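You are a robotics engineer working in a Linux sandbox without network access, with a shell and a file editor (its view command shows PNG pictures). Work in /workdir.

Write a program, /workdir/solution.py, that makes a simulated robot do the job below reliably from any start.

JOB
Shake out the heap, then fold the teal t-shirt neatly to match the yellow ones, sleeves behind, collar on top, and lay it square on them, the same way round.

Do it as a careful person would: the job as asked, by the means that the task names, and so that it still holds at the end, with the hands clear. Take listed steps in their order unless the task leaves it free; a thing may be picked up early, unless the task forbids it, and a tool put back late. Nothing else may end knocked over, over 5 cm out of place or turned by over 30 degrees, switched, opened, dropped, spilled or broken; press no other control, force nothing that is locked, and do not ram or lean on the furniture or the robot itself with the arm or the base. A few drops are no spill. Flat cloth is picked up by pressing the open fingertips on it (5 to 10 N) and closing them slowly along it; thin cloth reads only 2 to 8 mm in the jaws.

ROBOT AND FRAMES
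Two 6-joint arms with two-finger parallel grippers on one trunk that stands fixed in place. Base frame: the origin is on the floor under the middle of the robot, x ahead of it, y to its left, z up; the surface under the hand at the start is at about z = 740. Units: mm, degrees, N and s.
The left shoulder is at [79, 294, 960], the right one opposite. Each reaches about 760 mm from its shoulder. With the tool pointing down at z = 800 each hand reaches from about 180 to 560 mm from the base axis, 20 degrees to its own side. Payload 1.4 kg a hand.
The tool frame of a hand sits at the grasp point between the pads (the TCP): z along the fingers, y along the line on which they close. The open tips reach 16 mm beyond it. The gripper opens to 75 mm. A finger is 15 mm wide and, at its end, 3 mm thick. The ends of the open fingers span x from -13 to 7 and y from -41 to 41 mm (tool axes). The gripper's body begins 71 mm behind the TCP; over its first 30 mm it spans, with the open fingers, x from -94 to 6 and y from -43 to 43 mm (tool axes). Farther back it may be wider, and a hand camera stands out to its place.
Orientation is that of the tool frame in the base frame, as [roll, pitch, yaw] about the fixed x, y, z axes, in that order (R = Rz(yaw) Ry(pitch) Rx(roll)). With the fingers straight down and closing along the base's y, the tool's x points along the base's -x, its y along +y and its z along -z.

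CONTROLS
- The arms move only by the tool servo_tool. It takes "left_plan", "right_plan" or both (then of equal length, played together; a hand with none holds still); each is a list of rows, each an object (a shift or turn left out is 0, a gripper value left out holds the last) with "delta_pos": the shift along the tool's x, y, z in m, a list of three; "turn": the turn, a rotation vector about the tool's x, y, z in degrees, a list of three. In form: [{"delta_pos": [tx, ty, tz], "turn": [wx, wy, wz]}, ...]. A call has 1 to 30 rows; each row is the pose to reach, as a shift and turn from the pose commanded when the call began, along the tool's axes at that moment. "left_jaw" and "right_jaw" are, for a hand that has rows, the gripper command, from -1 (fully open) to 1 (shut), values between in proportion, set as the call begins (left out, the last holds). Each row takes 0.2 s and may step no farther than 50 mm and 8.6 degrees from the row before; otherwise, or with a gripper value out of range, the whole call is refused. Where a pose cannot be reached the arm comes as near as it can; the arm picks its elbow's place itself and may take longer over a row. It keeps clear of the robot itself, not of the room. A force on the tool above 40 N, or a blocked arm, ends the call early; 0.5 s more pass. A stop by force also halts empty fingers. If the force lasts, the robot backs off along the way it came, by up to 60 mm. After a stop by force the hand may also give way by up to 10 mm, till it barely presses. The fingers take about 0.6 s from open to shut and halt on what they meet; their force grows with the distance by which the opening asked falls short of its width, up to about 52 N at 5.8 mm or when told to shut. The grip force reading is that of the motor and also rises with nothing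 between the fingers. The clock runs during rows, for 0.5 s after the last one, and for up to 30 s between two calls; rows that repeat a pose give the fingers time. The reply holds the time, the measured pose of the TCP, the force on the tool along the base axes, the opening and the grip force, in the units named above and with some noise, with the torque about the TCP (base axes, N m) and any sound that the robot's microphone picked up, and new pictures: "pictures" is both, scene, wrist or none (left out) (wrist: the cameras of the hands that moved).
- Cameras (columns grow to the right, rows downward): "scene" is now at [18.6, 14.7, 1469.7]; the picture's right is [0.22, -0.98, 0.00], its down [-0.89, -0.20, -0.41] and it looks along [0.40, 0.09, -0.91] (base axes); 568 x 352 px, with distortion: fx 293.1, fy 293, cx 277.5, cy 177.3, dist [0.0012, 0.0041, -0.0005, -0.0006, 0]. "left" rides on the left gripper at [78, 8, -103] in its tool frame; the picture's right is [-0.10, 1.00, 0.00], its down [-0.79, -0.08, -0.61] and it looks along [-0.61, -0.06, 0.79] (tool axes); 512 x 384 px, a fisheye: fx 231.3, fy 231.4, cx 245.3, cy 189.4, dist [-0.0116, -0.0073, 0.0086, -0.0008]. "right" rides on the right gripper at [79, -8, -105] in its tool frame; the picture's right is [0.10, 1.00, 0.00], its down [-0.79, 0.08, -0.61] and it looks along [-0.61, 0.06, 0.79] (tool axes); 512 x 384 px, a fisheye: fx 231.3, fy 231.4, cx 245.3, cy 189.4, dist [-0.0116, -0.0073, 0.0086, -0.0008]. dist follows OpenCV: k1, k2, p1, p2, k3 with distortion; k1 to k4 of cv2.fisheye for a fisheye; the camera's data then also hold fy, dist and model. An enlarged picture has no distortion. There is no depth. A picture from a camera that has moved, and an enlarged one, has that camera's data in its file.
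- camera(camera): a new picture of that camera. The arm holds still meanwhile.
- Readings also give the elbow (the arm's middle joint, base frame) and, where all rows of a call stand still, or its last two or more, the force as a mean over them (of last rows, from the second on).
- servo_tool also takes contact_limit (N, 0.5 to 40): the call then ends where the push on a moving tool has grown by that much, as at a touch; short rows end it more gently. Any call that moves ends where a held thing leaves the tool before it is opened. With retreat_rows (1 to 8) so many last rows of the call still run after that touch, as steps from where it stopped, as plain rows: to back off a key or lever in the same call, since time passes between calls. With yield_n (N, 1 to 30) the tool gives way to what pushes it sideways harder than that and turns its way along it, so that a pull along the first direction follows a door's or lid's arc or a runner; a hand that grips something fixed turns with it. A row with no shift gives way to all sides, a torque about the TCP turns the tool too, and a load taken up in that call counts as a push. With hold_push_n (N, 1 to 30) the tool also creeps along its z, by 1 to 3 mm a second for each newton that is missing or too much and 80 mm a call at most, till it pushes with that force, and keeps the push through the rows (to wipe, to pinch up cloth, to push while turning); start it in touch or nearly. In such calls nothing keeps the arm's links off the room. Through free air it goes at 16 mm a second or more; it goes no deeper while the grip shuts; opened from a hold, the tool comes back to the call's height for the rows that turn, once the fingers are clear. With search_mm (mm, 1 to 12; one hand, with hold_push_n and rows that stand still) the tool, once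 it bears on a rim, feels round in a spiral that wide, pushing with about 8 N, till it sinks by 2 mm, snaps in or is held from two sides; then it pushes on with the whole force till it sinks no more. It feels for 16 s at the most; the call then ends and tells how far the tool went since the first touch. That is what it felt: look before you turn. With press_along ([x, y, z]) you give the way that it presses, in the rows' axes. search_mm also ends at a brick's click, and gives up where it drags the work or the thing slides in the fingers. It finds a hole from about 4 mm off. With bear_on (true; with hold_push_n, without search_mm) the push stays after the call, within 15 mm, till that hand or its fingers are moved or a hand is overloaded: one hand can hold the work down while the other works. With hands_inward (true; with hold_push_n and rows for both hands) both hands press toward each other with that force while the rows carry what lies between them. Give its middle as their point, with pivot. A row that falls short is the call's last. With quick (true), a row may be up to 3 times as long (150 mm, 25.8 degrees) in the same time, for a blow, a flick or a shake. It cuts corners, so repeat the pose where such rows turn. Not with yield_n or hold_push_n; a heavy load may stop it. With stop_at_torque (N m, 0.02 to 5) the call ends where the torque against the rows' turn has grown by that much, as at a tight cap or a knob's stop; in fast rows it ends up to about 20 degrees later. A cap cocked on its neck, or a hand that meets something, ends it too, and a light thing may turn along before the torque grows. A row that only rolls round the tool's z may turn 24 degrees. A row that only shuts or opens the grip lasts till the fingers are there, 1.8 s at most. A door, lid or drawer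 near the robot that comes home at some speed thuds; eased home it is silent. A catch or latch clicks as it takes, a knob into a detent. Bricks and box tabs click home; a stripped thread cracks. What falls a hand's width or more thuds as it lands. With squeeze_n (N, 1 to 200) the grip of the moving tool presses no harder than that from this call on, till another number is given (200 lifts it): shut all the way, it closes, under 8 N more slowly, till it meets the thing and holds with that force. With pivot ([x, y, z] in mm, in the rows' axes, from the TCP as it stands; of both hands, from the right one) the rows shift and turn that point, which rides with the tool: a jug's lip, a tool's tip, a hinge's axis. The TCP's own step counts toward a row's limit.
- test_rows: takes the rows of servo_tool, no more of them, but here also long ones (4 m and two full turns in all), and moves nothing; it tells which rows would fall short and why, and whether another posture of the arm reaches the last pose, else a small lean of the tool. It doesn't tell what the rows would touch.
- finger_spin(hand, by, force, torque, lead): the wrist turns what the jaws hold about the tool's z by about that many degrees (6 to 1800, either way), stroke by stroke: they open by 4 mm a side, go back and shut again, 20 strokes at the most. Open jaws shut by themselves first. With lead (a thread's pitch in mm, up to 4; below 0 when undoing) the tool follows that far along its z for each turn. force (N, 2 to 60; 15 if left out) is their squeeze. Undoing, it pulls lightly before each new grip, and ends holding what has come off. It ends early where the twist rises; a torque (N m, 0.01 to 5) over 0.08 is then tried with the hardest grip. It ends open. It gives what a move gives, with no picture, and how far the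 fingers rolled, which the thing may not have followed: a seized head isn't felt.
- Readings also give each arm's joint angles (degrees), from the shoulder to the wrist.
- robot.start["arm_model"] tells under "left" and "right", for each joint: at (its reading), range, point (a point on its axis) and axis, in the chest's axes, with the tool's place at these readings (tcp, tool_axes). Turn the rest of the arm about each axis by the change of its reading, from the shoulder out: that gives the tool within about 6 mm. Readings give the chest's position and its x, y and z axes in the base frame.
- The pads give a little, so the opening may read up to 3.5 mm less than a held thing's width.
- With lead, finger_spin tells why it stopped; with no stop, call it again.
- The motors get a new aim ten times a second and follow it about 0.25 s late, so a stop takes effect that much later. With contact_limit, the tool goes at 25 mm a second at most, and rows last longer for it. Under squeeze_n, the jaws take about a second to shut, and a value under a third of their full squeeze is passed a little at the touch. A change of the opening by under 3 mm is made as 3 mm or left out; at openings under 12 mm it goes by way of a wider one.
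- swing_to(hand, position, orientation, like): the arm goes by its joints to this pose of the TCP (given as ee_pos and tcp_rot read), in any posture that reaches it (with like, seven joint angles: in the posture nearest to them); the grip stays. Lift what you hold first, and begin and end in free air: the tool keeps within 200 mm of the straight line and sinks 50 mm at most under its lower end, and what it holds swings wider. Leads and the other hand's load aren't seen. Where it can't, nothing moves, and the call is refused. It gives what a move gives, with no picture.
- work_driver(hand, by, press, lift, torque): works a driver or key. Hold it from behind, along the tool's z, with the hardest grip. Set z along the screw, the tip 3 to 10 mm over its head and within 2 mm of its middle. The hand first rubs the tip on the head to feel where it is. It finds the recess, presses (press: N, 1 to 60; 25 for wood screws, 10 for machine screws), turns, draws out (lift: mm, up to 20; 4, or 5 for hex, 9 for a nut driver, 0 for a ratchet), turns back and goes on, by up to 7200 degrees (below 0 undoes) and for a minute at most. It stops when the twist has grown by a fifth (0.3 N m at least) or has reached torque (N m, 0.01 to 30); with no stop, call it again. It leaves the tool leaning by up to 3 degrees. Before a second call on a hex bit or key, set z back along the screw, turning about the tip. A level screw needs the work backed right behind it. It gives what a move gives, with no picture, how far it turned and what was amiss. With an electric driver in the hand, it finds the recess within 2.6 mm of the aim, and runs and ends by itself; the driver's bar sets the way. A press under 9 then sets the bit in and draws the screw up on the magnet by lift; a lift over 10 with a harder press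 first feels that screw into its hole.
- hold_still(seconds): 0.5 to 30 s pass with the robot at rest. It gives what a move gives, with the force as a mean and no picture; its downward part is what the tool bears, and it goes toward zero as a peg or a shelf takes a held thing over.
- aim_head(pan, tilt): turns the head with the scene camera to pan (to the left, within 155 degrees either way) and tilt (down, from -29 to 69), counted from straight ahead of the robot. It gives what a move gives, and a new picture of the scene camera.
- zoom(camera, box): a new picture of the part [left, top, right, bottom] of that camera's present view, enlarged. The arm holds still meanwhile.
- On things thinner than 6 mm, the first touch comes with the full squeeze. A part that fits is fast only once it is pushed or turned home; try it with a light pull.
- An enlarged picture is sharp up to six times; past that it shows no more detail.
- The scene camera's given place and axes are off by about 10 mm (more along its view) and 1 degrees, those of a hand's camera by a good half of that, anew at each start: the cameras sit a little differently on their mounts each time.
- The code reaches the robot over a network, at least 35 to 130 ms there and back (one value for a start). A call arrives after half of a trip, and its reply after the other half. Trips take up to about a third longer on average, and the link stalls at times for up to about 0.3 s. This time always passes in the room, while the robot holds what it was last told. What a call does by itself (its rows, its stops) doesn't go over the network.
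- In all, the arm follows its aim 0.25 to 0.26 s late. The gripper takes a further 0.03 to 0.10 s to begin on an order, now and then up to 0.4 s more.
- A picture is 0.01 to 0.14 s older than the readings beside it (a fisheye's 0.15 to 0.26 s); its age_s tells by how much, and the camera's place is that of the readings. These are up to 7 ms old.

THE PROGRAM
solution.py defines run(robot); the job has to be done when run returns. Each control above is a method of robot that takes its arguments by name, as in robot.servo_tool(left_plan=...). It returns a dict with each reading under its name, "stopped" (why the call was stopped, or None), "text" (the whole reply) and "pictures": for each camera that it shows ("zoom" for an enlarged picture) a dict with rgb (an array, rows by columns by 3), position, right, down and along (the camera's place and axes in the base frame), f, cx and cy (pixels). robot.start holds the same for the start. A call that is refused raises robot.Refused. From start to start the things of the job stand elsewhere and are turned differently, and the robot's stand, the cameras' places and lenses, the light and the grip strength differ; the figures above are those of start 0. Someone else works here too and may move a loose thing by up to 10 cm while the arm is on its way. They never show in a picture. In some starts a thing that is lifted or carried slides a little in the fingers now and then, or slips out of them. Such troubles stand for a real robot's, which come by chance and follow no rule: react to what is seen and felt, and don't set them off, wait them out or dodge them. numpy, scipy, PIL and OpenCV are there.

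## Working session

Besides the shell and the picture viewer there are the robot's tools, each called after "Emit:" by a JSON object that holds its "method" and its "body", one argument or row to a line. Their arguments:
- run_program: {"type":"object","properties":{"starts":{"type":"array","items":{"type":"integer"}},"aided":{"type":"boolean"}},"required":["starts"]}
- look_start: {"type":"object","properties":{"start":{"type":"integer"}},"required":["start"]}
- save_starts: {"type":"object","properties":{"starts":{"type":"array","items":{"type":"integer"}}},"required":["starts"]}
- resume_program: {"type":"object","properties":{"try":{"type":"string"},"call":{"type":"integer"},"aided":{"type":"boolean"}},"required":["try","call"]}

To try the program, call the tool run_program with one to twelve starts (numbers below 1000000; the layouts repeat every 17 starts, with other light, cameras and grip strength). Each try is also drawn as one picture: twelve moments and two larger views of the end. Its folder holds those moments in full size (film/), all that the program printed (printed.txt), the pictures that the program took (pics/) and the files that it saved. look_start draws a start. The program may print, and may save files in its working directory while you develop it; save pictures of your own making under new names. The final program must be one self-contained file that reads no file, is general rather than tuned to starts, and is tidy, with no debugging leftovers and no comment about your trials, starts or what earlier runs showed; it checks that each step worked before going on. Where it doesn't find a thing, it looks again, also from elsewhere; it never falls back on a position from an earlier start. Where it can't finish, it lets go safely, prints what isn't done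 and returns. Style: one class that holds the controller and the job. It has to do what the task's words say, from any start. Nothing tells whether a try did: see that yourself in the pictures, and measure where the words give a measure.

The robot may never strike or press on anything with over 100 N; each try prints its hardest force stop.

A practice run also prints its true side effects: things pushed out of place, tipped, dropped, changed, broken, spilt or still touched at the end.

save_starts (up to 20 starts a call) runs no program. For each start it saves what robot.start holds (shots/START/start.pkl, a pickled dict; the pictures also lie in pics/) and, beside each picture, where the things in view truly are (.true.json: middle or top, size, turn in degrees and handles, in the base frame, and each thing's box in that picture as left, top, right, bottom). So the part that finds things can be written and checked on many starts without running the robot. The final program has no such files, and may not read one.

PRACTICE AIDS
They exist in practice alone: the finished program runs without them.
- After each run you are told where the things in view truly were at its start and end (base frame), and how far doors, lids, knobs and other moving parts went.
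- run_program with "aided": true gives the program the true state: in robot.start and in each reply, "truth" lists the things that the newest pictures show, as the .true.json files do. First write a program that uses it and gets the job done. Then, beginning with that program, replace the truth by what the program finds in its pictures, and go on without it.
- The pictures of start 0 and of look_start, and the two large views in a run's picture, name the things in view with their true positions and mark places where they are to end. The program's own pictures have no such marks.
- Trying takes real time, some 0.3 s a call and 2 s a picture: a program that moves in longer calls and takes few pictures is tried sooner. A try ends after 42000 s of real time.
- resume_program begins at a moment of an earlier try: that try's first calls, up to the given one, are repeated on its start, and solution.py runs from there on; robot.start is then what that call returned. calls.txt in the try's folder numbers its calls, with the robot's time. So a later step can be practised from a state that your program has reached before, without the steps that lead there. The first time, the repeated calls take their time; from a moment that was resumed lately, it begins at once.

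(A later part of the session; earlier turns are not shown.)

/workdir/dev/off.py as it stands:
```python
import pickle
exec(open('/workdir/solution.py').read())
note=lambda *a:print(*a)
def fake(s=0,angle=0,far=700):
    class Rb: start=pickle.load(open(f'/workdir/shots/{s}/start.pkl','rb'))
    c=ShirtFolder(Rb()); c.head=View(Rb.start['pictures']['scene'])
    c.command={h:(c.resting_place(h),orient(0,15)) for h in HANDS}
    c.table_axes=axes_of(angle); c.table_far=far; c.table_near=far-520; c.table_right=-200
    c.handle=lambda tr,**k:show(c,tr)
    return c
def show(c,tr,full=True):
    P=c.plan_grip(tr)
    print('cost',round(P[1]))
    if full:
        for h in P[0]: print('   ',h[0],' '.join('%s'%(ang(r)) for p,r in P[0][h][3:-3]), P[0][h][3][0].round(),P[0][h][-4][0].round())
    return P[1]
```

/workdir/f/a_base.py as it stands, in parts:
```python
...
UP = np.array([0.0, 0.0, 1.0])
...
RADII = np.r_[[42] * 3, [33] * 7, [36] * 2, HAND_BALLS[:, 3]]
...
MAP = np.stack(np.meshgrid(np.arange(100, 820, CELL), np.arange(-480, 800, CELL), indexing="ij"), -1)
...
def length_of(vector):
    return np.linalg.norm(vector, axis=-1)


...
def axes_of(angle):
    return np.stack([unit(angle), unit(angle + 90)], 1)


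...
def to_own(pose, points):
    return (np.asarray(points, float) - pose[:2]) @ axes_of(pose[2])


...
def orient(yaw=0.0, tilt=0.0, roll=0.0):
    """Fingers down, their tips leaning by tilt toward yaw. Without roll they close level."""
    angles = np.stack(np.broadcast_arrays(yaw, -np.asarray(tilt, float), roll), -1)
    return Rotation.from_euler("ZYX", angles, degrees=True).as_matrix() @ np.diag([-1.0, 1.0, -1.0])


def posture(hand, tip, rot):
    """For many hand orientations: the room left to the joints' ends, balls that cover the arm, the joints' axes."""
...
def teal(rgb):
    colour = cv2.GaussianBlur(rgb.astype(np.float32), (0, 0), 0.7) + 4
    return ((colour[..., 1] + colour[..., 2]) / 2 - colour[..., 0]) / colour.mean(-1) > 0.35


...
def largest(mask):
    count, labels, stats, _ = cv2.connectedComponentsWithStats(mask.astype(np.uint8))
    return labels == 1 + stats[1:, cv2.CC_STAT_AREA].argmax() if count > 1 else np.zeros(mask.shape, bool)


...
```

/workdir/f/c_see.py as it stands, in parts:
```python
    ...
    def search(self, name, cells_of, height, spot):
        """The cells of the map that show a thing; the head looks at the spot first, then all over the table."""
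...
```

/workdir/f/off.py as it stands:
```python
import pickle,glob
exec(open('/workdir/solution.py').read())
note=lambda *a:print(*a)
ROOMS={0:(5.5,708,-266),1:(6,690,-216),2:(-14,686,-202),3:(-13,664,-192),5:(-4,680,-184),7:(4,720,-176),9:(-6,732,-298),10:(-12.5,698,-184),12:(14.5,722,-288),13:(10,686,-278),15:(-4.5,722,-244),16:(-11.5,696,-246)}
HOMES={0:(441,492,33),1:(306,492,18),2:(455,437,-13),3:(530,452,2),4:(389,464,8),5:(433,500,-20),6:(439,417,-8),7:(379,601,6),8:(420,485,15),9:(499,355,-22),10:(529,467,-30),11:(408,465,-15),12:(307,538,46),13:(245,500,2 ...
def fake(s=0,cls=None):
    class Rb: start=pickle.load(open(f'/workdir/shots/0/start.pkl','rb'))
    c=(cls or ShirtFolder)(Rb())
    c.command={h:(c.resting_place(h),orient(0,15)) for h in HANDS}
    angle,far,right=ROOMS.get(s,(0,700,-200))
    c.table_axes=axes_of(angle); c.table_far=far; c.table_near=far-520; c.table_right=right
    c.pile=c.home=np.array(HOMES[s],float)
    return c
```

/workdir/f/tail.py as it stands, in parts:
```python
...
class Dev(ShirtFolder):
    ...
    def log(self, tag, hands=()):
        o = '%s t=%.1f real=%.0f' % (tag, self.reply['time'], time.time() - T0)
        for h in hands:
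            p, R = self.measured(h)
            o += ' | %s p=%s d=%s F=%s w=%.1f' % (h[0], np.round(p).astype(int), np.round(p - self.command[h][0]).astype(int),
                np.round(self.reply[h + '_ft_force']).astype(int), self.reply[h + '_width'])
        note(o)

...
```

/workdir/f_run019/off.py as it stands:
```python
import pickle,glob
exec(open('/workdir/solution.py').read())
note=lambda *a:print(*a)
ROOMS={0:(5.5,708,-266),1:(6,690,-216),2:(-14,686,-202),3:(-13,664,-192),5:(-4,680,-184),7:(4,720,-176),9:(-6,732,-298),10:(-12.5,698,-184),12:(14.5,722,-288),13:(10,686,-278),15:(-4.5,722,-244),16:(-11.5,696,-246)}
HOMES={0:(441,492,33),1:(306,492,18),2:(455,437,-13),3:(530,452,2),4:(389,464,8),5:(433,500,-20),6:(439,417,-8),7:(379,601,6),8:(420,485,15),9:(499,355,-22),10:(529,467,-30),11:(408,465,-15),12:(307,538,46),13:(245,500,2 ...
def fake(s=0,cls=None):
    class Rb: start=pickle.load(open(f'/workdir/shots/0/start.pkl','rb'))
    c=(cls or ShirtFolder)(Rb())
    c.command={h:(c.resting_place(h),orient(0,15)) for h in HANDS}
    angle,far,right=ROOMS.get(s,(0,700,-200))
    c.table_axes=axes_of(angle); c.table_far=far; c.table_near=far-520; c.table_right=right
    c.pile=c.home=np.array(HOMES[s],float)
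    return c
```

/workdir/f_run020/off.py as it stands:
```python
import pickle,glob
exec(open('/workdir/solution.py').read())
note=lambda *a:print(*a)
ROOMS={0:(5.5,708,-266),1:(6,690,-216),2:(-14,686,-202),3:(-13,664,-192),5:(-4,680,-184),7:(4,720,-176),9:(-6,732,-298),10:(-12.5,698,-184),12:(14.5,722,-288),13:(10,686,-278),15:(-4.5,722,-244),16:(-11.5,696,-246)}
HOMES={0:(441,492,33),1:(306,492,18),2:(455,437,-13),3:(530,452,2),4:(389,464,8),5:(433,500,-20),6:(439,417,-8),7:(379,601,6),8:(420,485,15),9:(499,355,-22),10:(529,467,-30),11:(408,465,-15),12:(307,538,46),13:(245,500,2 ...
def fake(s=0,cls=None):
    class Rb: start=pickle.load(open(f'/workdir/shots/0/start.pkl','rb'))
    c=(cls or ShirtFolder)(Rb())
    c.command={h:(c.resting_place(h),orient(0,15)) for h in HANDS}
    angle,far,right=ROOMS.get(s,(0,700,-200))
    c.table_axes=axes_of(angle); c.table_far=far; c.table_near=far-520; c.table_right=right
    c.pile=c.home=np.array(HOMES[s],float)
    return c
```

View /workdir/m2.png

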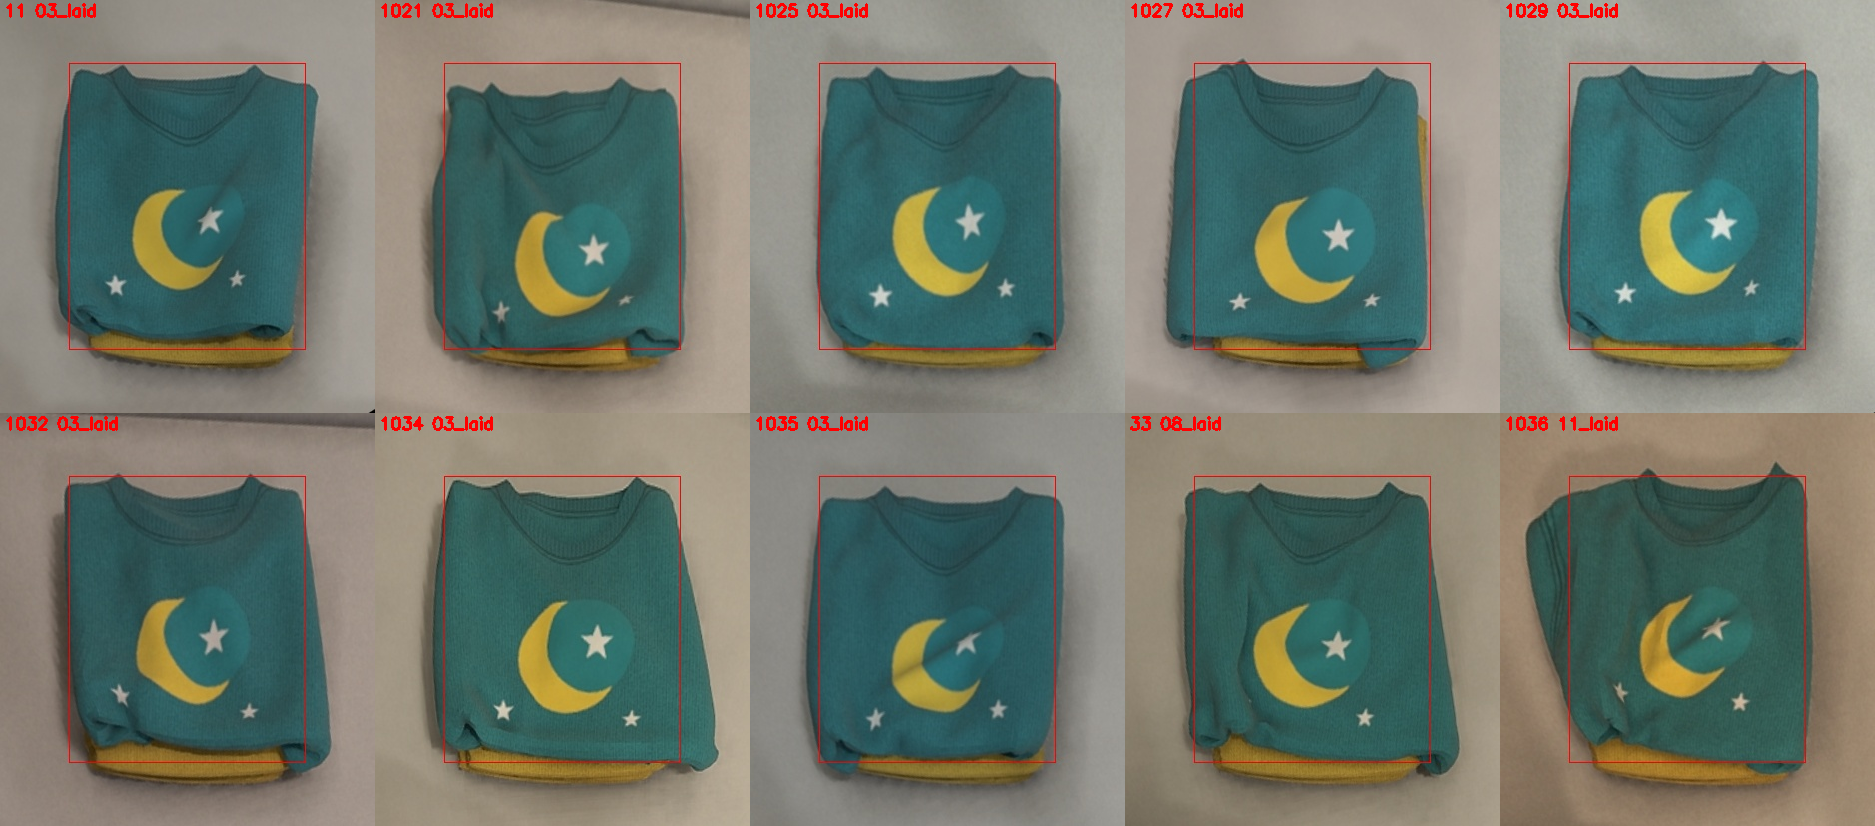

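```bash
cd /workdir/runs; grep -v "  plan" 021_start1029/log.txt | sed -n '/PILE/,$p' | grep "PILE\|SLIDE\|push \|STACK\|pushing" | sed 's/real=[0-9]* | l//' | cut -c1-170; echo; grep "push \|STACK\|pushing" 021_start1027/log.txt | sed 's/real=[0-9]* | l//'| cut -c1-170
```

```text
PILE [500.  349.7 -22.2] [([499.0, 355.0], -22.0), ([508.0, 354.0], -25.0)]
PILE [499.8 349.6 -22.1] [([499.0, 355.0], -22.0), ([508.0, 354.0], -25.0)]
SLIDE to [465.  262.8   9. ]
PILE [458.4 277.5   0.9] [([458.0, 280.0], 1.0), ([470.0, 288.0], -2.0)]
  push [90. 66. 83. -7.] cost 15 opening 75 -92/-15/0
  pushing err [-0.6 13.   3.1] t=111.7  p=[411 124 796] d=[ 0 -3  6] F=[1 0 2] w=75.0
  pushing err [-0.8 13.1  3.2] t=112.9  p=[414 126 759] d=[ 3 -1 10] F=[0 1 2] w=75.0
  pushing err [-1.3 13.   3.8] t=113.8  p=[405 158 740] d=[-7  5 -9] F=[ 6 -4 -3] w=75.0
  pushing err [-2.3 13.1  3.7] t=115.0  p=[414 188 746] d=[-7 -1 -9] F=[ 6 -4 -3] w=75.0
  pushing err [-3.3 13.1  3.6] t=116.2  p=[423 215 747] d=[ -8  -3 -10] F=[ 6 -5 -4] w=75.0
  pushing err [-4.4 13.1  3.5] t=117.3  p=[436 243 749] d=[ -7  -4 -10] F=[ 6 -3 -2] w=75.0
  pushing err [-4.6 13.4  1.6] t=118.5  p=[449 219 828] d=[10  2 -2] F=[ 1  1 -1] w=75.0
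STACK [477.8 345.4  -0.2] expected [495.9 351.6  -6.6] home [499.8 349.6 -22.1] [([476.0, 348.0], -2.0), ([486.0, 351.0], -2.0)]
  push [90. 66. 15.  1.] cost 4 opening 75 -89/-15/0
  pushing err [-2.9 13.1  3.5] t=127.3  p=[439 196 792] d=[-7  0  3] F=[-5  3 -1] w=75.0
  pushing err [-3.2 13.1  3.3] t=128.5  p=[450 195 758] d=[ 3 -1  9] F=[-1  0  3] w=75.0
  pushing err [-3.8 12.9  3.6] t=129.4  p=[441 221 743] d=[-7 -1 -6] F=[ 5 -2 -1] w=75.0
  pushing err [-4.7 12.8  3.5] t=130.5  p=[452 246 744] d=[-8 -2 -9] F=[-3  0 -1] w=75.0
  pushing err [-5.  13.1  1.5] t=131.7  p=[468 222 825] d=[ 8  3 -6] F=[1 1 0] w=75.0
STACK [478.5 352.    2.3] expected [483.8 359.1   1.1] home [499.8 349.6 -22.1] [([476.0, 355.0], 1.0), ([486.0, 361.0], 0.0)]
  push [90. 66. 15.  1.] cost 4 opening 75 -86/-15/0
  pushing err [-3.1 13.   3.5] t=140.4  p=[443 201 787] d=[-11  -1  -2] F=[-7  5  0] w=75.0
  pushing err [-3.5 13.1  3.2] t=141.6  p=[456 198 758] d=[ 2 -3  9] F=[0 0 2] w=75.0
  pushing err [-4.  12.8  3.6] t=142.5  p=[446 227 742] d=[-8 -1 -8] F=[ 6 -3 -2] w=75.0
  pushing err [-4.9 12.6  3.5] t=143.5  p=[455 253 743] d=[-10  -2 -11] F=[ 1 -1 -3] w=75.0
  pushing err [-4.4 13.   2.5] t=144.7  p=[470 224 826] d=[ 4  0 -3] F=[ 0  0 -1] w=75.0
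STACK [478.8 358.7   4.7] expected [483.9 366.    3.7] home [499.8 349.6 -22.1] [([476.0, 362.0], 4.0), ([486.0, 368.0], 3.0)]
  push [90. 66. 15.  1.] cost 4 opening 75 -84/-15/0
  pushing err [-3.5 12.9  3.4] t=153.4  p=[449 210 790] d=[-11   2   1] F=[-8  4 -1] w=75.0
  pushing err [-3.8 13.   3.2] t=154.5  p=[461 206 758] d=[ 1 -1  9] F=[-2  2  2] w=75.0
  pushing err [-4.3 12.7  3.5] t=155.5  p=[455 231 747] d=[-4 -2 -3] F=[ 6 -2 -1] w=75.0
  pushing err [-5.2 12.5  3.5] t=156.4  p=[462 258 746] d=[-7 -2 -5] F=[-3  0  0] w=75.0
  pushing err [-5.5 13.1  1.3] t=157.6  p=[479 235 828] d=[ 7  5 -3] F=[ 5 -2  0] w=75.0
STACK [478.2 364.3   5.9] expected [483.6 372.9   6. ] home [499.8 349.6 -22.1] [([476.0, 368.0], 5.0), ([485.0, 374.0], 4.0)]
  push [90. 66. 15.  1.] cost 3 opening 75 -83/-15/0
  pushing err [-3.5 12.8  3.4] t=166.4  p=[452 210 790] d=[-11  -2   1] F=[-8  3  0] w=75.0
  pushing err [-3.9 12.9  3.2] t=167.6  p=[463 209 760] d=[ 0 -3 10] F=[-3  1  2] w=75.0
  pushing err [-4.5 12.7  3.5] t=168.5  p=[456 235 746] d=[-5 -3 -4] F=[ 5 -3 -2] w=75.0
  pushing err [-5.5 12.4  3.4] t=169.5  p=[465 263 744] d=[-6 -3 -8] F=[ 3 -1 -3] w=75.0
  pushing err [-5.5 13.   1.5] t=170.7  p=[477 238 827] d=[ 3  2 -3] F=[ 1 -1 -1] w=75.0
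STACK [478.1 369.1   7.7] expected [482.7 378.7   7.3] home [499.8 349.6 -22.1] [([476.0, 373.0], 7.0), ([485.0, 379.0], 6.0)]

  push [ 90.  89. 352. -11.] cost 16 opening 75 -75/-15/0
  pushing err [ 3.4 -3.8 -0.4] t=119.4  p=[470 118 798] d=[-2 -1  4] F=[-10   7   0] w=75.0
  pushing err [ 3.4 -3.8 -0.3] t=120.6  p=[474 118 766] d=[ 2 -1 13] F=[0 1 2] w=75.0
  pushing err [ 3.4 -3.7 -0.5] t=121.6  p=[467 136 760] d=[ 3 -8  6] F=[-1 -1  1] w=75.0
  push [ 90.  89. 352. -11.] cost 5 opening 75 -75/-15/0
  pushing err [ 3.4 -3.7 -0.4] t=131.2  p=[469 118 793] d=[-3 -1  0] F=[-10   7  -2] w=75.0
  pushing err [ 3.4 -3.8 -0.3] t=132.4  p=[474 118 764] d=[ 2 -1 11] F=[0 1 2] w=75.0
  pushing err [ 3.4 -3.7 -0.5] t=133.4  p=[470 135 761] d=[ 5 -8  7] F=[ 1 -1  1] w=75.0
  pushing err [ 3.4 -3.1 -0.6] t=134.6  p=[446 178 744] d=[-5 -9 -6] F=[ 7 -7  0] w=75.0
  pushing err [ 3.4 -2.5 -0.4] t=135.8  p=[433 221 745] d=[ -6  -4 -10] F=[ 7 -4 -3] w=75.0
  pushing err [ 3.4 -2.  -0.2] t=137.0  p=[424 256 751] d=[-4 -7 -9] F=[ 7 -4 -3] w=75.0
  pushing err [ 3.5 -1.5  0. ] t=138.2  p=[414 295 755] d=[-3 -6 -6] F=[ 6 -3 -2] w=75.0
  pushing err [ 3.5 -0.9  0.3] t=139.3  p=[406 332 752] d=[-2 -8 -7] F=[ 5 -3 -2] w=75.0
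  pushing err [ 3.5 -0.4  0.6] t=140.5  p=[398 371 753] d=[-2 -8 -6] F=[ 5 -2 -3] w=75.0
  pushing err [3.4 0.2 1. ] t=141.7  p=[390 410 752] d=[-2 -7 -6] F=[ 6 -2 -2] w=75.0
  pushing err [3.3 0.8 1.3] t=142.8  p=[384 451 751] d=[-1 -6 -6] F=[ 4 -2 -3] w=75.0
  pushing err [3.1 1.3 1.7] t=144.0  p=[377 489 752] d=[-2 -7 -5] F=[ 5 -1 -1] w=75.0
  pushing err [3.2 1.2 1.3] t=145.2  p=[388 469 828] d=[ 6  3 -3] F=[ 1 -2 -2] w=75.0
STACK [372.  591.2   8.5] expected [378.2 593.9   5.8] home [378.2 593.9   5.7] [([375.0, 591.0], 9.0), ([389.0, 595.0], 8.0)]
```

```bash
cd /workdir/runs; for s in 11 1021 1025 1032 1034 1035 33 1036; do echo "== $s"; python3 - $s <<'EOF'
import sys,re
out=''
for l in open(f'021_start{sys.argv[1]}/log.txt'):
    if l.startswith('PILE') or l.startswith('SLIDE'): last=l.strip()[:30]; 
    if l.startswith('JUDGE'): print(last)
    if l.startswith('  push ['): push=l.strip()
    if 'pushing' in l:
        m=re.search(r'err \[(.*?)\].*p=\[(.*?)\] d=\[(.*?)\]',l); out+=' %d(%s)'%(float(m[2].split()[2])+float(m[1].split()[2])-740,m[3].split()[2])
    if l.startswith('STACK'): print(push,out); print('   ',re.sub(r'\.0','',l.strip())); out=''
EOF
done
```

```text
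== 11
PILE [427.6 264.9  -0.7] [([42
push [ 90. 102. 195. -12.] cost 15 opening 75 -93/-15/0  61(8) 24(11) 4(-9) 9(-9) 12(-8) 13(-8) 13(-8) 13(-8) 88(-3)
    STACK [433.8 444.4 -11.2] expected [409.4 459.2 -12.4] home [409.4 459.2 -15.1] [([433, 447], -12), ([444, 438], -9)]
push [ 90. 114.  19.  -2.] cost 5 opening 75 -104/-15/0  56(4) 20(8) 19(7) 4(-4) 88(-3)
    STACK [434.6 450.7 -13. ] expected [430.  463.3 -13.6] home [409.4 459.2 -15.1] [([433, 453], -14), ([444, 445], -11)]
push [ 90. 114.  15.  -2.] cost 8 opening 75 -105/-15/0  56(4) 19(7) 19(7) 5(-3) 87(-4)
    STACK [434.6 459.2 -14. ] expected [432.  465.5 -14.8] home [409.4 459.2 -15.1] [([433, 462], -15), ([445, 454], -12)]
push [ 90. 114.  15.  -2.] cost 7 opening 75 -106/-15/0  57(5) 19(7) 19(6) 8(-1) 87(-5)
    STACK [435.5 468.  -14.8] expected [432.2 474.  -15.8] home [409.4 459.2 -15.1] [([434, 471], -16), ([446, 463], -13)]
push [ 90. 114.  15.  -2.] cost 8 opening 75 -107/-15/0  56(4) 19(7) 19(6) 12(2) 89(-3)
    STACK [436.3 477.8 -14.1] expected [433.4 482.9 -16.6] home [409.4 459.2 -15.1] [([435, 481], -15), ([447, 471], -13)]
== 1021
PILE [446.9 252.   12.4] [([44
push [ 90. 104. 275.   8.] cost 19 opening 75 -76/-15/0  55(3) 26(13) 21(8) 3(-5) 4(-10) 10(-9) 12(-9) 13(-8) 16(-5) 13(-6) 89(-3)
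    STACK [340.3 501.4  20.6] expected [307.  488.8  20.7] home [307.  488.8  16.5] [([344, 500], 21), ([355, 504], 23)]
push [180. 182.  36.  -3.] cost 28 opening 75 17/-10/0  57(4) 27(14) 10(-3) 3(-11) 87(-5)
    STACK [298.6 485.7  14.3] expected [307.  488.8  17.4] home [307.  488.8  16.5] [([301, 484], 15), ([313, 490], 16)]
== 1025
PILE [427.6 255.2   5.7] [([42
push [ 90.  97. 239. -29.] cost 36 opening 75 -89/-15/0  60(7) 21(9) 3(-9) 9(-8) 11(-8) 13(-7) 13(-7) 10(-9) 20(-2) 89(-3)
    STACK [468.6 473.5 -26.7] expected [435.4 494.1 -23. ] home [435.4 494.1 -20.2] [([467, 472], -26), ([475, 467], -23)]
push [180. 172.  39.   6.] cost 82 opening 0 49/35/30  55(3) 15(2) 6(-6) 6(-10) 90(-1)
    STACK [428.2 496.9 -23.1] expected [435.4 494.1 -20.8] home [435.4 494.1 -20.2] [([427, 495], -23), ([434, 489], -20)]
== 1032
PILE [455.2 268.5  17.2] [([45
push [ 90.  88. 308.  28.] cost 17 opening 75 -69/-15/0  57(5) 27(14) 12(0) 2(-11) 8(-11) 12(-11) 15(-8) 14(-8) 13(-8) 13(-7) 13(-7) 89(-2)
    STACK [295.6 517.9  50. ] expected [305.2 537.7  44.9] home [305.2 537.7  45.9] [([299, 519], 50), ([305, 521], 51)]
== 1034
PILE [434.7 268.5  27.8] [([43
push [ 90.  66. 191.   0.] cost 14 opening 75 -62/-15/0  56(3) 24(11) 14(2) 2(-10) 8(-10) 10(-10) 13(-10) 13(-9) 90(-1)
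    STACK [404.8 449.2  27.2] expected [421.9 459.   27.8] home [427.9 459.4  34.7] [([406, 447], 28), ([411, 445], 29)]
push [ 0. -5. 25.  2.] cost 42 opening 0 -41/-25/40  51(-2) 13(1) 13(0) 18(5) 90(-2)
    STACK [428.1 466.5  31.8] expected [427.9 459.4  29.5] home [427.9 459.4  34.7] [([429, 464], 33), ([428, 459], 33)]
== 1035
PILE [459.4 264.6   7.4] [([45
push [ 90.  66. 163. -10.] cost 15 opening 75 -85/-15/0  61(9) 23(11) 4(-8) 7(-10) 9(-11) 10(-12) 13(-10) 13(-10) 88(-3)
    STACK [493.8 413.4   0.1] expected [519.3 416.6  -2.4] home [524.6 414.5   1.2] [([492, 412], -2), ([499, 413], -1)]
push [ 0.  2. 31.  1.] cost 26 opening 0 -79/0/40  40(-13) 11(-1) 10(-3) 22(7) 92(1)
    STACK [535.7 418.6   4.4] expected [524.6 414.5   1. ] home [524.6 414.5   1.2] [([534, 417], 2), ([536, 420], 3)]
== 33
PILE [453.8 248.3  15.8] [([45
push [  0.   2. 116.  -7.] cost 28 opening 0 -77/0/40  53(1) 16(3) 15(3) 12(1) 12(1) 16(4) 90(-2)
    STACK [564.2 271.6  10.1] expected [565.8 277.1   8.8] home [565.8 277.1   8.7] [([564, 271], 10), ([564, 274], 9)]
== 1036
PILE [456.1 256.5   7.6] [([45
push [  0.   5. 108.  -3.] cost 29 opening 0 -83/0/40  47(-5) 11(-1) 14(2) 13(2) 15(4) 17(8) 88(-4)
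    STACK [566.6 276.2  10.3] expected [562.6 276.8   4.4] home [562.6 276.8   5. ] [([564, 277], 10), ([562, 280], 8)]
```

```bash
cd /workdir/f; cat > edges.py <<'EOF'
exec(open('off.py').read())
import sys,os
def nums(s): return [float(x) for x in re.findall(r'-?\d+\.?\d*',s)]
rows=[]
for run in sys.argv[1:]:
  for d in sorted(glob.glob(f'/workdir/runs/{int(run):03d}_start*')):
    L=open(d+'/log.txt').read().splitlines()
    for j,l in enumerate(L):
        if l.startswith('JUDGE') and ' pile [' in l:
            pile=np.array(nums(l.split(' pile [')[1]))
            k=max(i for i in range(j) if L[i].startswith('SEE')); n=int(L[k].split()[1])
            o=max(i for i in range(j) if L[i].startswith('OP lay_on'))
            f=max(i for i in range(o) if L[i].startswith('  FIT')); fit=nums(L[f])
            rgb=cv2.imread(d+'/raw%02d_52.png'%n)[...,::-1].copy()
            P=to_own(pile,MAP[ndimage.binary_fill_holes(largest(teal(rgb)))])
            side=lambda a,fn: fn(P[abs(P[:,0]-a)<12][:,1],initial=0)
            end=lambda b,fn: fn(P[abs(P[:,1]-b)<8][:,0],initial=0)
            car=[x for x in L[o:j] if x.startswith('  carried')]
            if run=='20': car=car[1:4]
            t=''
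            for x in car[:3]:
                for h in 'rl':
                    m=re.search(h+r' p=\[(.*?)\] d=\[(.*?)\].*?w=([\d.]+)',x); dd=np.array(nums(m[2]))
                    t+=' %s%3d%4d%4d'%(h,*(dd[:2]@axes_of(pile[2])),dd[2])
                t+=' |'
            w=re.findall(r'w=([\d.]+)',car[0])
            rows.append((pile[2],'%-9s hd %3.0f x%3.0f R(near,far) %4d %4d L %3d %3d N(r,m,l) %4d %4d %4d F %3d %3d crease %d %d sh %d'%(d.split('/')[-1].replace('_start','/'),pile[2],pile[0],side(-75,np.min),side(75,np.min),side(-75,np.max),side(75,np.max),end(-80,np.min),end(0,np.min),end(70,np.min),end(-80,np.max),end(80,np.max),fit[7],fit[8],fit[2])+t+' '.join(w)))
for r in sorted(rows): print(r[1])
EOF
python3 edges.py 20 21; grep -h -B1 "^OP lay_on" ../runs/021_start{11,1025,1034,1032,1027}/log.txt | grep plan | cut -c1-400
```

```text
021/11    hd  -1 x428 R(near,far)  -84 -100 L 101  98 N(r,m,l) -100 -102 -100 F 100 109 crease 217 218 sh 56 r -1  -9  -7 l -5   0  -3 | r -1   4  -6 l -9   0   3 | r  3  -1  17 l  0 -10  13 |6.2 4.8
020/9     hd   1 x454 R(near,far)  -94  -93 L  94  79 N(r,m,l)  -97 -105 -104 F 120 117 crease 210 202 sh 54 r  1  -9 -13 l -6   0  -1 | r  4   5  -7 l-10   0   5 | r -3  -1  11 l -4  -5   6 |3.8 4.5
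021/1029  hd   1 x458 R(near,far)  -95 -101 L 101  92 N(r,m,l) -109 -108 -102 F 106 103 crease 212 215 sh 56 r  1  -6 -10 l-13  -2  -4 | r  0   3 -10 l -6  -4   7 | r -1  -1  12 l -5  -4   9 |4.2 5.2
020/6     hd   5 x429 R(near,far)  -93  -98 L  96  93 N(r,m,l)  -99  -96 -101 F 113 115 crease 215 211 sh 57 r -1  -6  -5 l -4   3  -3 | r -1   2 -10 l -6   1   1 | r  0  -1  16 l  0  -4  12 |4.8 4.5
020/10    hd   6 x453 R(near,far) -102 -103 L  93  96 N(r,m,l) -113 -107 -108 F 106 108 crease 215 213 sh 52 r  9  -6  -5 l -8  -3  -2 | r  7   4  -6 l-11   0   4 | r  4  -5  11 l -8  -6   7 |6.0 6.2
021/1025  hd   6 x428 R(near,far)  -98  -96 L  95  91 N(r,m,l) -108 -111 -108 F 104 103 crease 224 210 sh 52 r  0  -8  -1 l -4   2  -4 | r -1   6  -6 l -5   2   1 | r -2  -1  14 l -7  -9  -1 |4.3 4.7
021/1035  hd   7 x459 R(near,far)  -90  -98 L 101  97 N(r,m,l) -107 -107 -120 F 100  98 crease 228 217 sh 51 r  6 -10  -3 l -7  -2  -3 | r  3   3  -7 l -9   0   2 | r  2  -3  13 l -9  -8   7 |5.1 5.1
020/3     hd   8 x461 R(near,far) -100  -99 L  92  92 N(r,m,l) -111 -104 -114 F 104  97 crease 230 228 sh 53 r  0  -5  -3 l -4   1  -5 | r  4   3  -7 l -8   1   3 | r  1  -4  15 l -2  -8  13 |5.6 5.0
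021/1036  hd   8 x456 R(near,far)  -94  -90 L  93 124 N(r,m,l) -119 -105  -95 F 110  99 crease 211 216 sh 58 r -3   0   1 l -4   0  -1 | r -4   2 -12 l -9   1   2 | r -3   0  13 l -5  -7   8 |4.5 4.2
020/8     hd  11 x438 R(near,far)  -93  -96 L  88 105 N(r,m,l) -101  -95  -81 F 110 122 crease 215 216 sh 55 r -6  -6  -2 l -5  -2  -5 | r  2   5 -10 l -9   2   2 | r -1   0  22 l  0  -7  12 |4.8 5.2
021/1021  hd  12 x447 R(near,far)  -93  -89 L 101  88 N(r,m,l) -116 -110 -114 F  93  96 crease 232 223 sh 52 r -4  -8  -8 l -8  -1  -3 | r  3   6  -6 l -8   0   2 | r  0   0   9 l -9  -8  -2 |3.8 6.3
020/16    hd  14 x454 R(near,far) -101  -99 L  91  95 N(r,m,l) -106 -104  -91 F 101 118 crease 226 220 sh 55 r -3  -5   1 l -5   1  -2 | r  2   3  -8 l -7   1   2 | r  1   1  22 l  0  -6  12 |6.0 5.5
021/33    hd  16 x454 R(near,far) -112  -91 L  98 100 N(r,m,l) -111 -107  -98 F  98 104 crease 220 220 sh 56 r -1  -4   0 l -5   0  -4 | r -1   3 -12 l -6   1   3 | r  3   3  15 l  0  -5  13 |5.2 4.9
021/1027  hd  16 x442 R(near,far)  -89  -81 L 114 105 N(r,m,l) -117 -105 -101 F 100 112 crease 216 226 sh 55 r -1  -8  -8 l -6  -1  -5 | r  1   6  -8 l -7   3   1 | r  0  -2  10 l  0  -6  13 |4.8 7.4
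021/1032  hd  17 x455 R(near,far) -110  -93 L  87  97 N(r,m,l) -117  -98  -97 F 103 108 crease 219 216 sh 53 r -3  -6  -9 l -4  -1  -2 | r  0   2  -9 l -8   1   3 | r  2   0  15 l -4  -1  11 |4.1 7.0
020/0     hd  17 x465 R(near,far) -103 -102 L  93  94 N(r,m,l) -103 -101 -103 F 104 107 crease 220 224 sh 54 r -2  -8  -5 l -4   0  -3 | r  3   3  -5 l -9   0   3 | r  0   0  18 l  1  -6  13 |6.2 8.0
020/13    hd  18 x452 R(near,far) -102  -92 L  88 101 N(r,m,l)  -91  -88  -98 F 118 109 crease 217 213 sh 53 r  5  -8  -5 l -3   4  -3 | r  2   3 -10 l -8   0   2 | r  2  -2  18 l -3  -4  11 |4.4 5.2
020/4     hd  19 x441 R(near,far) -106  -95 L  88  94 N(r,m,l)  -90  -95 -106 F 119 113 crease 218 212 sh 53 r -1  -6  -4 l -5   0  -5 | r  1   4  -9 l -6   2   3 | r -2  -5   7 l -3  -7  12 |3.8 6.1
020/14    hd  23 x439 R(near,far) -111  -95 L  93  95 N(r,m,l) -113 -113 -112 F  98 102 crease 216 216 sh 54 r  2  -6   0 l-10   0  -4 | r  5   5  -1 l-10   2   2 | r  7   0  15 l -3  -3  11 |6.4 5.4
021/1034  hd  28 x435 R(near,far) -120  -91 L  98  95 N(r,m,l) -109 -108 -100 F 104 110 crease 212 213 sh 56 r -1  -6  -2 l -6   0  -4 | r  1   1   4 l -7   2   3 | r  2   2  17 l -2  -5  11 |4.8 6.4
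  plan 95 r 56/35/0 56/30/0 56/30/10 56/30/20 43/30/40 30/35/50 6/50/60 16/35/60 16/30/50 16/30/40 15/30/30 11/30/30 7/30/30 4/30/40 2/35/40 2/35/40 2/30/30 2/25/20 | l 56/-10/0 56/-5/0 56/-5/-10 56/0/-20 43/5/-30 40/15/-30 26/25/-30 26/15/-30 16/5/-30 16/0/-30 15/0/-20 11/0/-10 7/0/0 4/0/0 2/0/0 2/5/0 2/10/0 2/10/0
  plan 65 r 52/35/0 52/30/0 52/30/10 52/30/20 42/30/30 33/30/50 13/35/60 13/30/50 23/30/40 23/30/30 21/30/30 17/30/30 13/30/30 10/30/30 9/35/30 9/35/30 9/30/20 9/25/10 | l 52/-10/0 52/-5/0 52/-5/-10 52/-5/-20 52/0/-30 43/5/-40 43/10/-40 33/10/-30 23/0/-30 23/-5/-30 21/-5/-20 17/-5/-20 13/-5/-10 10/-5/0 9/0/0 9/5/0 9/10/0 9/10/0
  plan 73 r 56/35/0 56/30/0 56/30/10 56/30/20 42/30/30 39/35/40 25/35/50 35/35/40 35/30/30 45/30/20 43/30/20 39/30/20 35/30/20 32/30/20 31/35/20 31/40/20 31/30/10 31/25/0 | l 56/-10/0 56/-5/0 56/-5/-10 56/-5/-20 52/0/-30 49/0/-40 55/5/-40 45/0/-40 45/-5/-30 45/-5/-30 43/-5/-20 39/-5/-10 35/-5/0 32/-5/0 31/-5/0 31/0/0 31/5/0 31/5/0
  plan 87 r 54/35/0 54/30/0 54/30/10 54/30/20 37/30/30 31/30/50 14/35/60 24/35/50 34/30/40 34/30/30 33/30/30 29/30/30 24/30/30 22/30/30 20/35/30 20/40/30 20/30/20 20/25/10 | l 54/-10/0 54/-5/0 54/-5/-10 54/-5/-20 47/0/-30 41/5/-40 44/10/-40 44/5/-30 34/0/-30 34/0/-30 33/0/-20 29/0/-10 24/0/-10 22/0/-10 20/0/-10 20/5/-10 20/10/-10 20/10/-10
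  plan 70 r 55/35/0 55/30/0 55/30/10 55/30/20 38/30/30 31/30/50 23/35/60 23/30/50 33/30/40 33/30/30 32/30/30 28/30/30 24/30/30 21/30/30 19/30/30 19/35/30 19/30/20 19/25/10 | l 55/-10/0 55/-5/0 55/-5/-10 55/-5/-20 48/0/-30 41/5/-40 43/10/-40 43/5/-30 33/0/-30 33/0/-30 32/0/-20 28/0/-10 24/-5/-10 21/-5/0 19/-5/0 19/0/0 19/5/0 19/5/0
```

```bash
cd /workdir/runs; grep -h -B1 -A8 "^OP lay_on" 021_start1022/log.txt | cut -c1-420; grep "^PILE" 021_start1022/log.txt | head -4| cut -c1-100; grep -h -B1 -A7 "^OP change" 021_start{33,1036}/log.txt | cut -c1-220; for d in 019 020 021; do for f in ${d}_start*/log.txt; do grep "^PILE\|^SLIDE" $f | grep -B1 -A1 -m1 SLIDE | sed 's/\[(.*//' | tr '\n' ' '; echo; done; done | grep SLIDE > /tmp/sl.txt; python3 - <<'EOF'
import re,numpy as np
np.set_printoptions(suppress=True,precision=0,linewidth=200)
D=np.array([[float(x) for x in re.findall(r'-?\d+\.?\d*',l)] for l in open('/tmp/sl.txt')])
D=D[np.argsort(D[:,5]-D[:,2])]
print((D[:,3:6]-D[:,:3]).T); print((D[:,6:]-D[:,3:6]).T)
EOF
```

```text
  plan 74 r 52/35/0 52/30/0 52/30/10 52/30/20 43/30/30 23/30/50 14/35/60 14/30/50 24/30/40 24/30/30 22/30/30 18/30/30 14/30/30 11/30/30 10/35/30 10/40/30 10/30/20 10/25/10 | l 52/-10/0 52/-5/0 52/-5/-10 52/-5/-20 53/0/-30 43/5/-40 44/10/-40 34/10/-30 24/0/-30 24/-5/-30 22/-5/-30 18/-5/-20 14/-5/-10 11/-5/0 10/-5/0 10/0/0 10/5/0 10/5/0
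OP lay_on_pile {'right': array([318.9, -59. , 741. ]), 'left': array([418.9,  70.1, 741. ])} {'right': '52/35/0', 'left': '52/-10/0'}
  aim r None q [ 0.   0.4 -0.5  1.5  0.2 -2.1] shift [-1.5 -4.2 -3.2]
  aim l None q [-0.3  0.3  0.2  0.1 -1.5 -0.3] shift [-1.5  3.1 -4.3]
  held t=88.5 real=1101 | r p=[332 -41 755] d=[11 14  9] F=[2 2 0] w=6.6 | l p=[417  65 748] d=[-4 -2  0] F=[-4  1  0] w=6.4
  carried t=94.7 real=1385 | r p=[ 263  308 1121] d=[ 4 -6  2] F=[ -4 -11  -5] w=6.3 | l p=[ 410  377 1115] d=[-4 -1 -3] F=[ 0 -1  0] w=6.3
  carried t=99.9 real=1615 | r p=[367  82 960] d=[ 2  4 -6] F=[6 7 0] w=6.2 | l p=[515 139 971] d=[-4 -1  3] F=[-10   0  -3] w=6.3
  carried t=105.3 real=1854 | r p=[336 317 811] d=[ 2 -2 12] F=[ -6 -14   2] w=6.2 | l p=[497 332 802] d=[-5 -8  8] F=[-6 -1  2] w=6.2
SHORT None ['right hand out of reach, approached as far as the arm can: row 2 (row 2: the arm would meet the other arm; short by 29.0 mm and 2.0 degrees)']
   at t=107.7 real=1940 | r p=[334 319 822] d=[0 0 0] F=[ 7 13 -2] w=35.1 | l p=[502 335 859] d=[0 0 0] F=[0 0 0] w=35.1
PILE [454.5 431.  -13.8] [([455.0, 437.0], -13.0), ([466.0, 438.0], -16.0)]
PILE [454.4 430.7 -13.9] [([455.0, 437.0], -13.0), ([466.0, 438.0], -16.0)]
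PILE [432.1 254.6   6.7] [([433.0, 256.0], 7.0), ([443.0, 262.0], 4.0)]
PILE [428.3 255.5   8.6] [([429.0, 257.0], 10.0), ([443.0, 262.0], 4.0)]
  plan 19 l 40/5/0 40/10/0 22/20/0 -14/30/0 -50/40/10 | r 10/20/0 10/20/10 -8/20/20 -44/15/30 -80/10/40
OP change_hands {'left': array([268. , -19.5, 740. ]), 'right': array([544. , -19.5, 740. ])} {'left': '40/5/0', 'right': '10/20/0'}
  aim l [ 0.8  0.2 -0.5 -0.2  0.7  1.3] q [ 0.3  0.1  0.   0.1  0.5 -0.9] shift [ 0.8  0.2 -0.5]
  aim r [ -7.5 -16.4  -3.9  -3.6   1.2   4.8] q [-0.3  0.   0.3  2.4  0.8 -5.1] shift [ -7.5 -16.4  -3.9]
SHORT None ["left hand out of reach, approached as far as the arm can: row 7 (row 7: the arm would meet the robot's body; short by 4.0 mm and 0.0 degrees)"]
   at t=134.1 real=2122 | l p=[267 -20 742] d=[  8 -18  28] F=[-3  2 11] w=32.4 | r p=[550  -4 750] d=[22 14 57] F=[-7 -5 12] w=32.0
  held t=140.9 real=2249 | l p=[268 -23 744] d=[ 1 -4  2] F=[ 0  2 -1] w=2.9 | r p=[553   1 754] d=[1 4 8] F=[-5 -3  2] w=4.1
  carried t=145.5 real=2329 | l p=[ 401  147 1188] d=[1 3 7] F=[-5  1 -8] w=2.7 | r p=[ 411 -127 1187] d=[ 2  8 -5] F=[-1 -1 -4] w=4.1
  lay (array([220., -54.]), 180.0)
--
  plan 19 l 38/10/0 38/15/0 20/20/0 -15/30/0 -50/40/10 | r -2/20/0 -2/20/10 -20/15/20 -45/10/30 -80/10/40
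OP change_hands {'left': array([278.5, -12. , 740. ]), 'right': array([538., -21., 740.])} {'left': '38/10/0', 'right': '-2/20/0'}
  aim l [ 1.9  4.2 -1.2 -0.9 -0.8  0.4] q [ 0.3 -0.1  0.4 -0.6 -0.2 -0.1] shift [ 1.9  4.2 -1.2]
  aim r [-14.3 -16.   -4.1  -3.1   2.2   3.2] q [-0.2 -0.   0.4  3.   0.6 -3.4] shift [-14.3 -16.   -4.1]
SHORT None ['right hand out of reach, approached as far as the arm can: row 2 (row 2: the arm would meet the other arm; short by 5.0 mm and 1.0 degrees)']
   at t=138.5 real=2263 | l p=[279 -18 744] d=[  9 -11  24] F=[-2  5 11] w=32.3 | r p=[552  -3 751] d=[26 11 63] F=[-2 -2 14] w=31.9
  held t=142.0 real=2319 | l p=[281 -19 745] d=[ 4 -3  2] F=[ 4 -5  1] w=4.5 | r p=[555   1 755] d=[2 6 9] F=[8 7 1] w=2.4
  carried t=146.9 real=2399 | l p=[ 395  138 1181] d=[-3 -3  0] F=[ -6   1 -10] w=4.3 | r p=[ 410 -132 1199] d=[0 3 5] F=[5 2 5] w=2.2
  lay (array([220., -54.]), 180.0)
[[ 135.   15.   12.   27.   27.   23.   23.  194.  194.  133.  132. -123.  -64.  -59.  -60. -123. -126.   52.   52.   62.   -2.  -14.   31.    5.  -35.  -33.  -63.  -63.]
 [-270. -197. -200. -222. -230. -215. -219. -234. -236. -241. -232.  -15. -196. -153. -158.  -25.  -26. -202. -202. -336. -155. -175. -198. -235.  -87.  -84. -198. -202.]
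 [ -29.  -18.  -18.  -16.  -16.   -5.   -5.   -2.   -2.    0.    0.    4.    7.    8.    8.    8.    8.   10.   10.   11.   18.   23.   24.   29.   31.   31.   39.   39.]]
[[ 15.  -1.  -5.  -0.  -0.   0.  -2.  12.  10.   7.   6.  33.  -4.  -4.  -6.  32.  33.   1.   1.   2. -11.  -8. -12. -12.  -7. -10. -12. -13.]
 [  1.   6.   9.   1.   3. -10.  -7.  -7.  -4.   4.   3.  -8.  11.   9.   9.  -7.  -6.  -2.  -4. -10.   5.  -1.   4.  -4.  15.  13.   5.  -0.]
 [  0.   6.  11.   0.   0.   3.   2.   1.   0.  -5.  -5.  -1.  -2.  -1.  -2.  -5.  -3.   2.   2.  -1.  -4.  -2. -10.  -3.  -8.  -8.  -4.  -3.]]
```

```bash
cd /workdir/f; grep -B1 SHORT ../runs/021_start1053/log.txt | grep plan | cut -c1-250; cat > o8.py <<'EOF'
exec(open('off.py').read())
def gap(l,lo,r,ro):
    A=posture('left',np.array(l,float),orient(*lo)[None])[1][0]; B=posture('right',np.array(r,float),orient(*ro)[None])[1][0]
    G=length_of(A[:,None]-B)-RADII[:,None]-RADII
    o=np.argsort(G.ravel())[:4]
    print([(int(i),int(j),round(G[i,j])) for i,j in zip(*np.unravel_index(o,G.shape))], A[o[0]//len(B)].round(),B[o[0]%len(B)].round())
print('1022 stop'); gap((502,340,864),(10,0,0),(334,319,840),(10,38,30))
print('1022 wanted'); gap((502,340,864),(10,0,0),(334,319,869),(10,40,30))
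print('1022 end'); gap((502,340,794),(10,-5,0),(334,319,799),(10,35,30))
print('1036'); gap((270,-7,720),(38,8,0),(526,-14,688),(-2,12,0))
for s in (11,1021,1025,1027,1029,1032,1034,1035,33):
    L=open(f'/workdir/runs/021_start{s}/log.txt').read().splitlines()
    o=max(i for i in range(len(L)) if L[i].startswith('OP lay_on'))
    pl=[[tuple(map(int,w.split('/'))) for w in p.split() if '/' in w] for p in L[o-1].split('|')]
    x=[l for l in L[o:] if l.startswith('  carried')][2]; P={}
    for h in 'rl':
        m=re.search(h+r' p=\[(.*?)\] d=\[(.*?)\]',x); P[h]=np.array(m[1].split(),float)-np.array(m[2].split(),float)
    print(s,end=' '); gap(P['l']+70*UP,pl[1][15],P['r']+70*UP,pl[0][15])
EOF
python3 o8.py
```

```text
  plan 19 l 40/5/-20 40/5/-20 40/5/-20 40/5/-20 40/5/-20 40/5/-20 40/10/-10 40/10/-10 | r 50/20/0 50/15/0 50/10/0 50/10/0 50/10/0 50/10/0 50/10/0 50/10/0
  plan 18 l 50/0/-20 50/0/-20 50/0/-20 50/0/-20 50/0/-20 50/5/-20 50/10/-10 50/10/-10 | r 50/20/0 50/15/0 50/10/0 50/10/0 50/10/0 50/10/0 50/10/0 50/10/0
1022 stop
[(1, 11, 43), (0, 11, 51), (13, 20, 58), (13, 19, 70)] [ 249.  318. 1121.] [ 303.  256. 1033.]
1022 wanted
[(1, 11, 23), (0, 11, 42), (2, 11, 56), (13, 20, 62)] [ 249.  318. 1121.] [ 297.  254. 1061.]
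1022 end
[(1, 11, 43), (0, 11, 51), (13, 20, 61), (13, 19, 68)] [ 272.  321. 1090.] [311. 258. 994.]
1036
[(11, 4, 57), (11, 5, 59), (19, 13, 62), (11, 3, 65)] [318. -46. 906.] [ 376. -107. 1000.]
11 [(1, 11, 43), (13, 20, 51), (0, 11, 58), (13, 19, 64)] [ 242.  315. 1131.] [ 310.  256. 1050.]
1021 [(13, 20, 45), (13, 19, 65), (13, 22, 69), (13, 18, 72)] [411. 323. 973.] [347. 268. 984.]
1025 [(1, 11, 37), (0, 11, 48), (13, 20, 49), (13, 19, 56)] [ 234.  317. 1142.] [ 298.  263. 1064.]
1027 [(13, 20, 43), (13, 19, 65), (13, 22, 68), (13, 18, 74)] [409. 319. 982.] [351. 260. 986.]
1029 [(13, 20, 51), (13, 18, 69), (13, 22, 72), (1, 11, 74)] [449. 342. 968.] [381. 283. 975.]
1032 [(13, 20, 64), (1, 11, 71), (13, 18, 74), (13, 19, 74)] [419. 356. 973.] [ 345.  289. 1003.]
1034 [(13, 20, 65), (13, 19, 69), (1, 11, 70), (0, 11, 78)] [405. 333. 983.] [318. 275. 994.]
1035 [(1, 11, 40), (0, 11, 54), (13, 20, 67), (2, 11, 72)] [ 248.  321. 1121.] [ 305.  249. 1046.]
33 [(13, 20, 35), (13, 19, 43), (13, 18, 55), (13, 22, 56)] [420. 315. 973.] [ 361.  278. 1002.]
```

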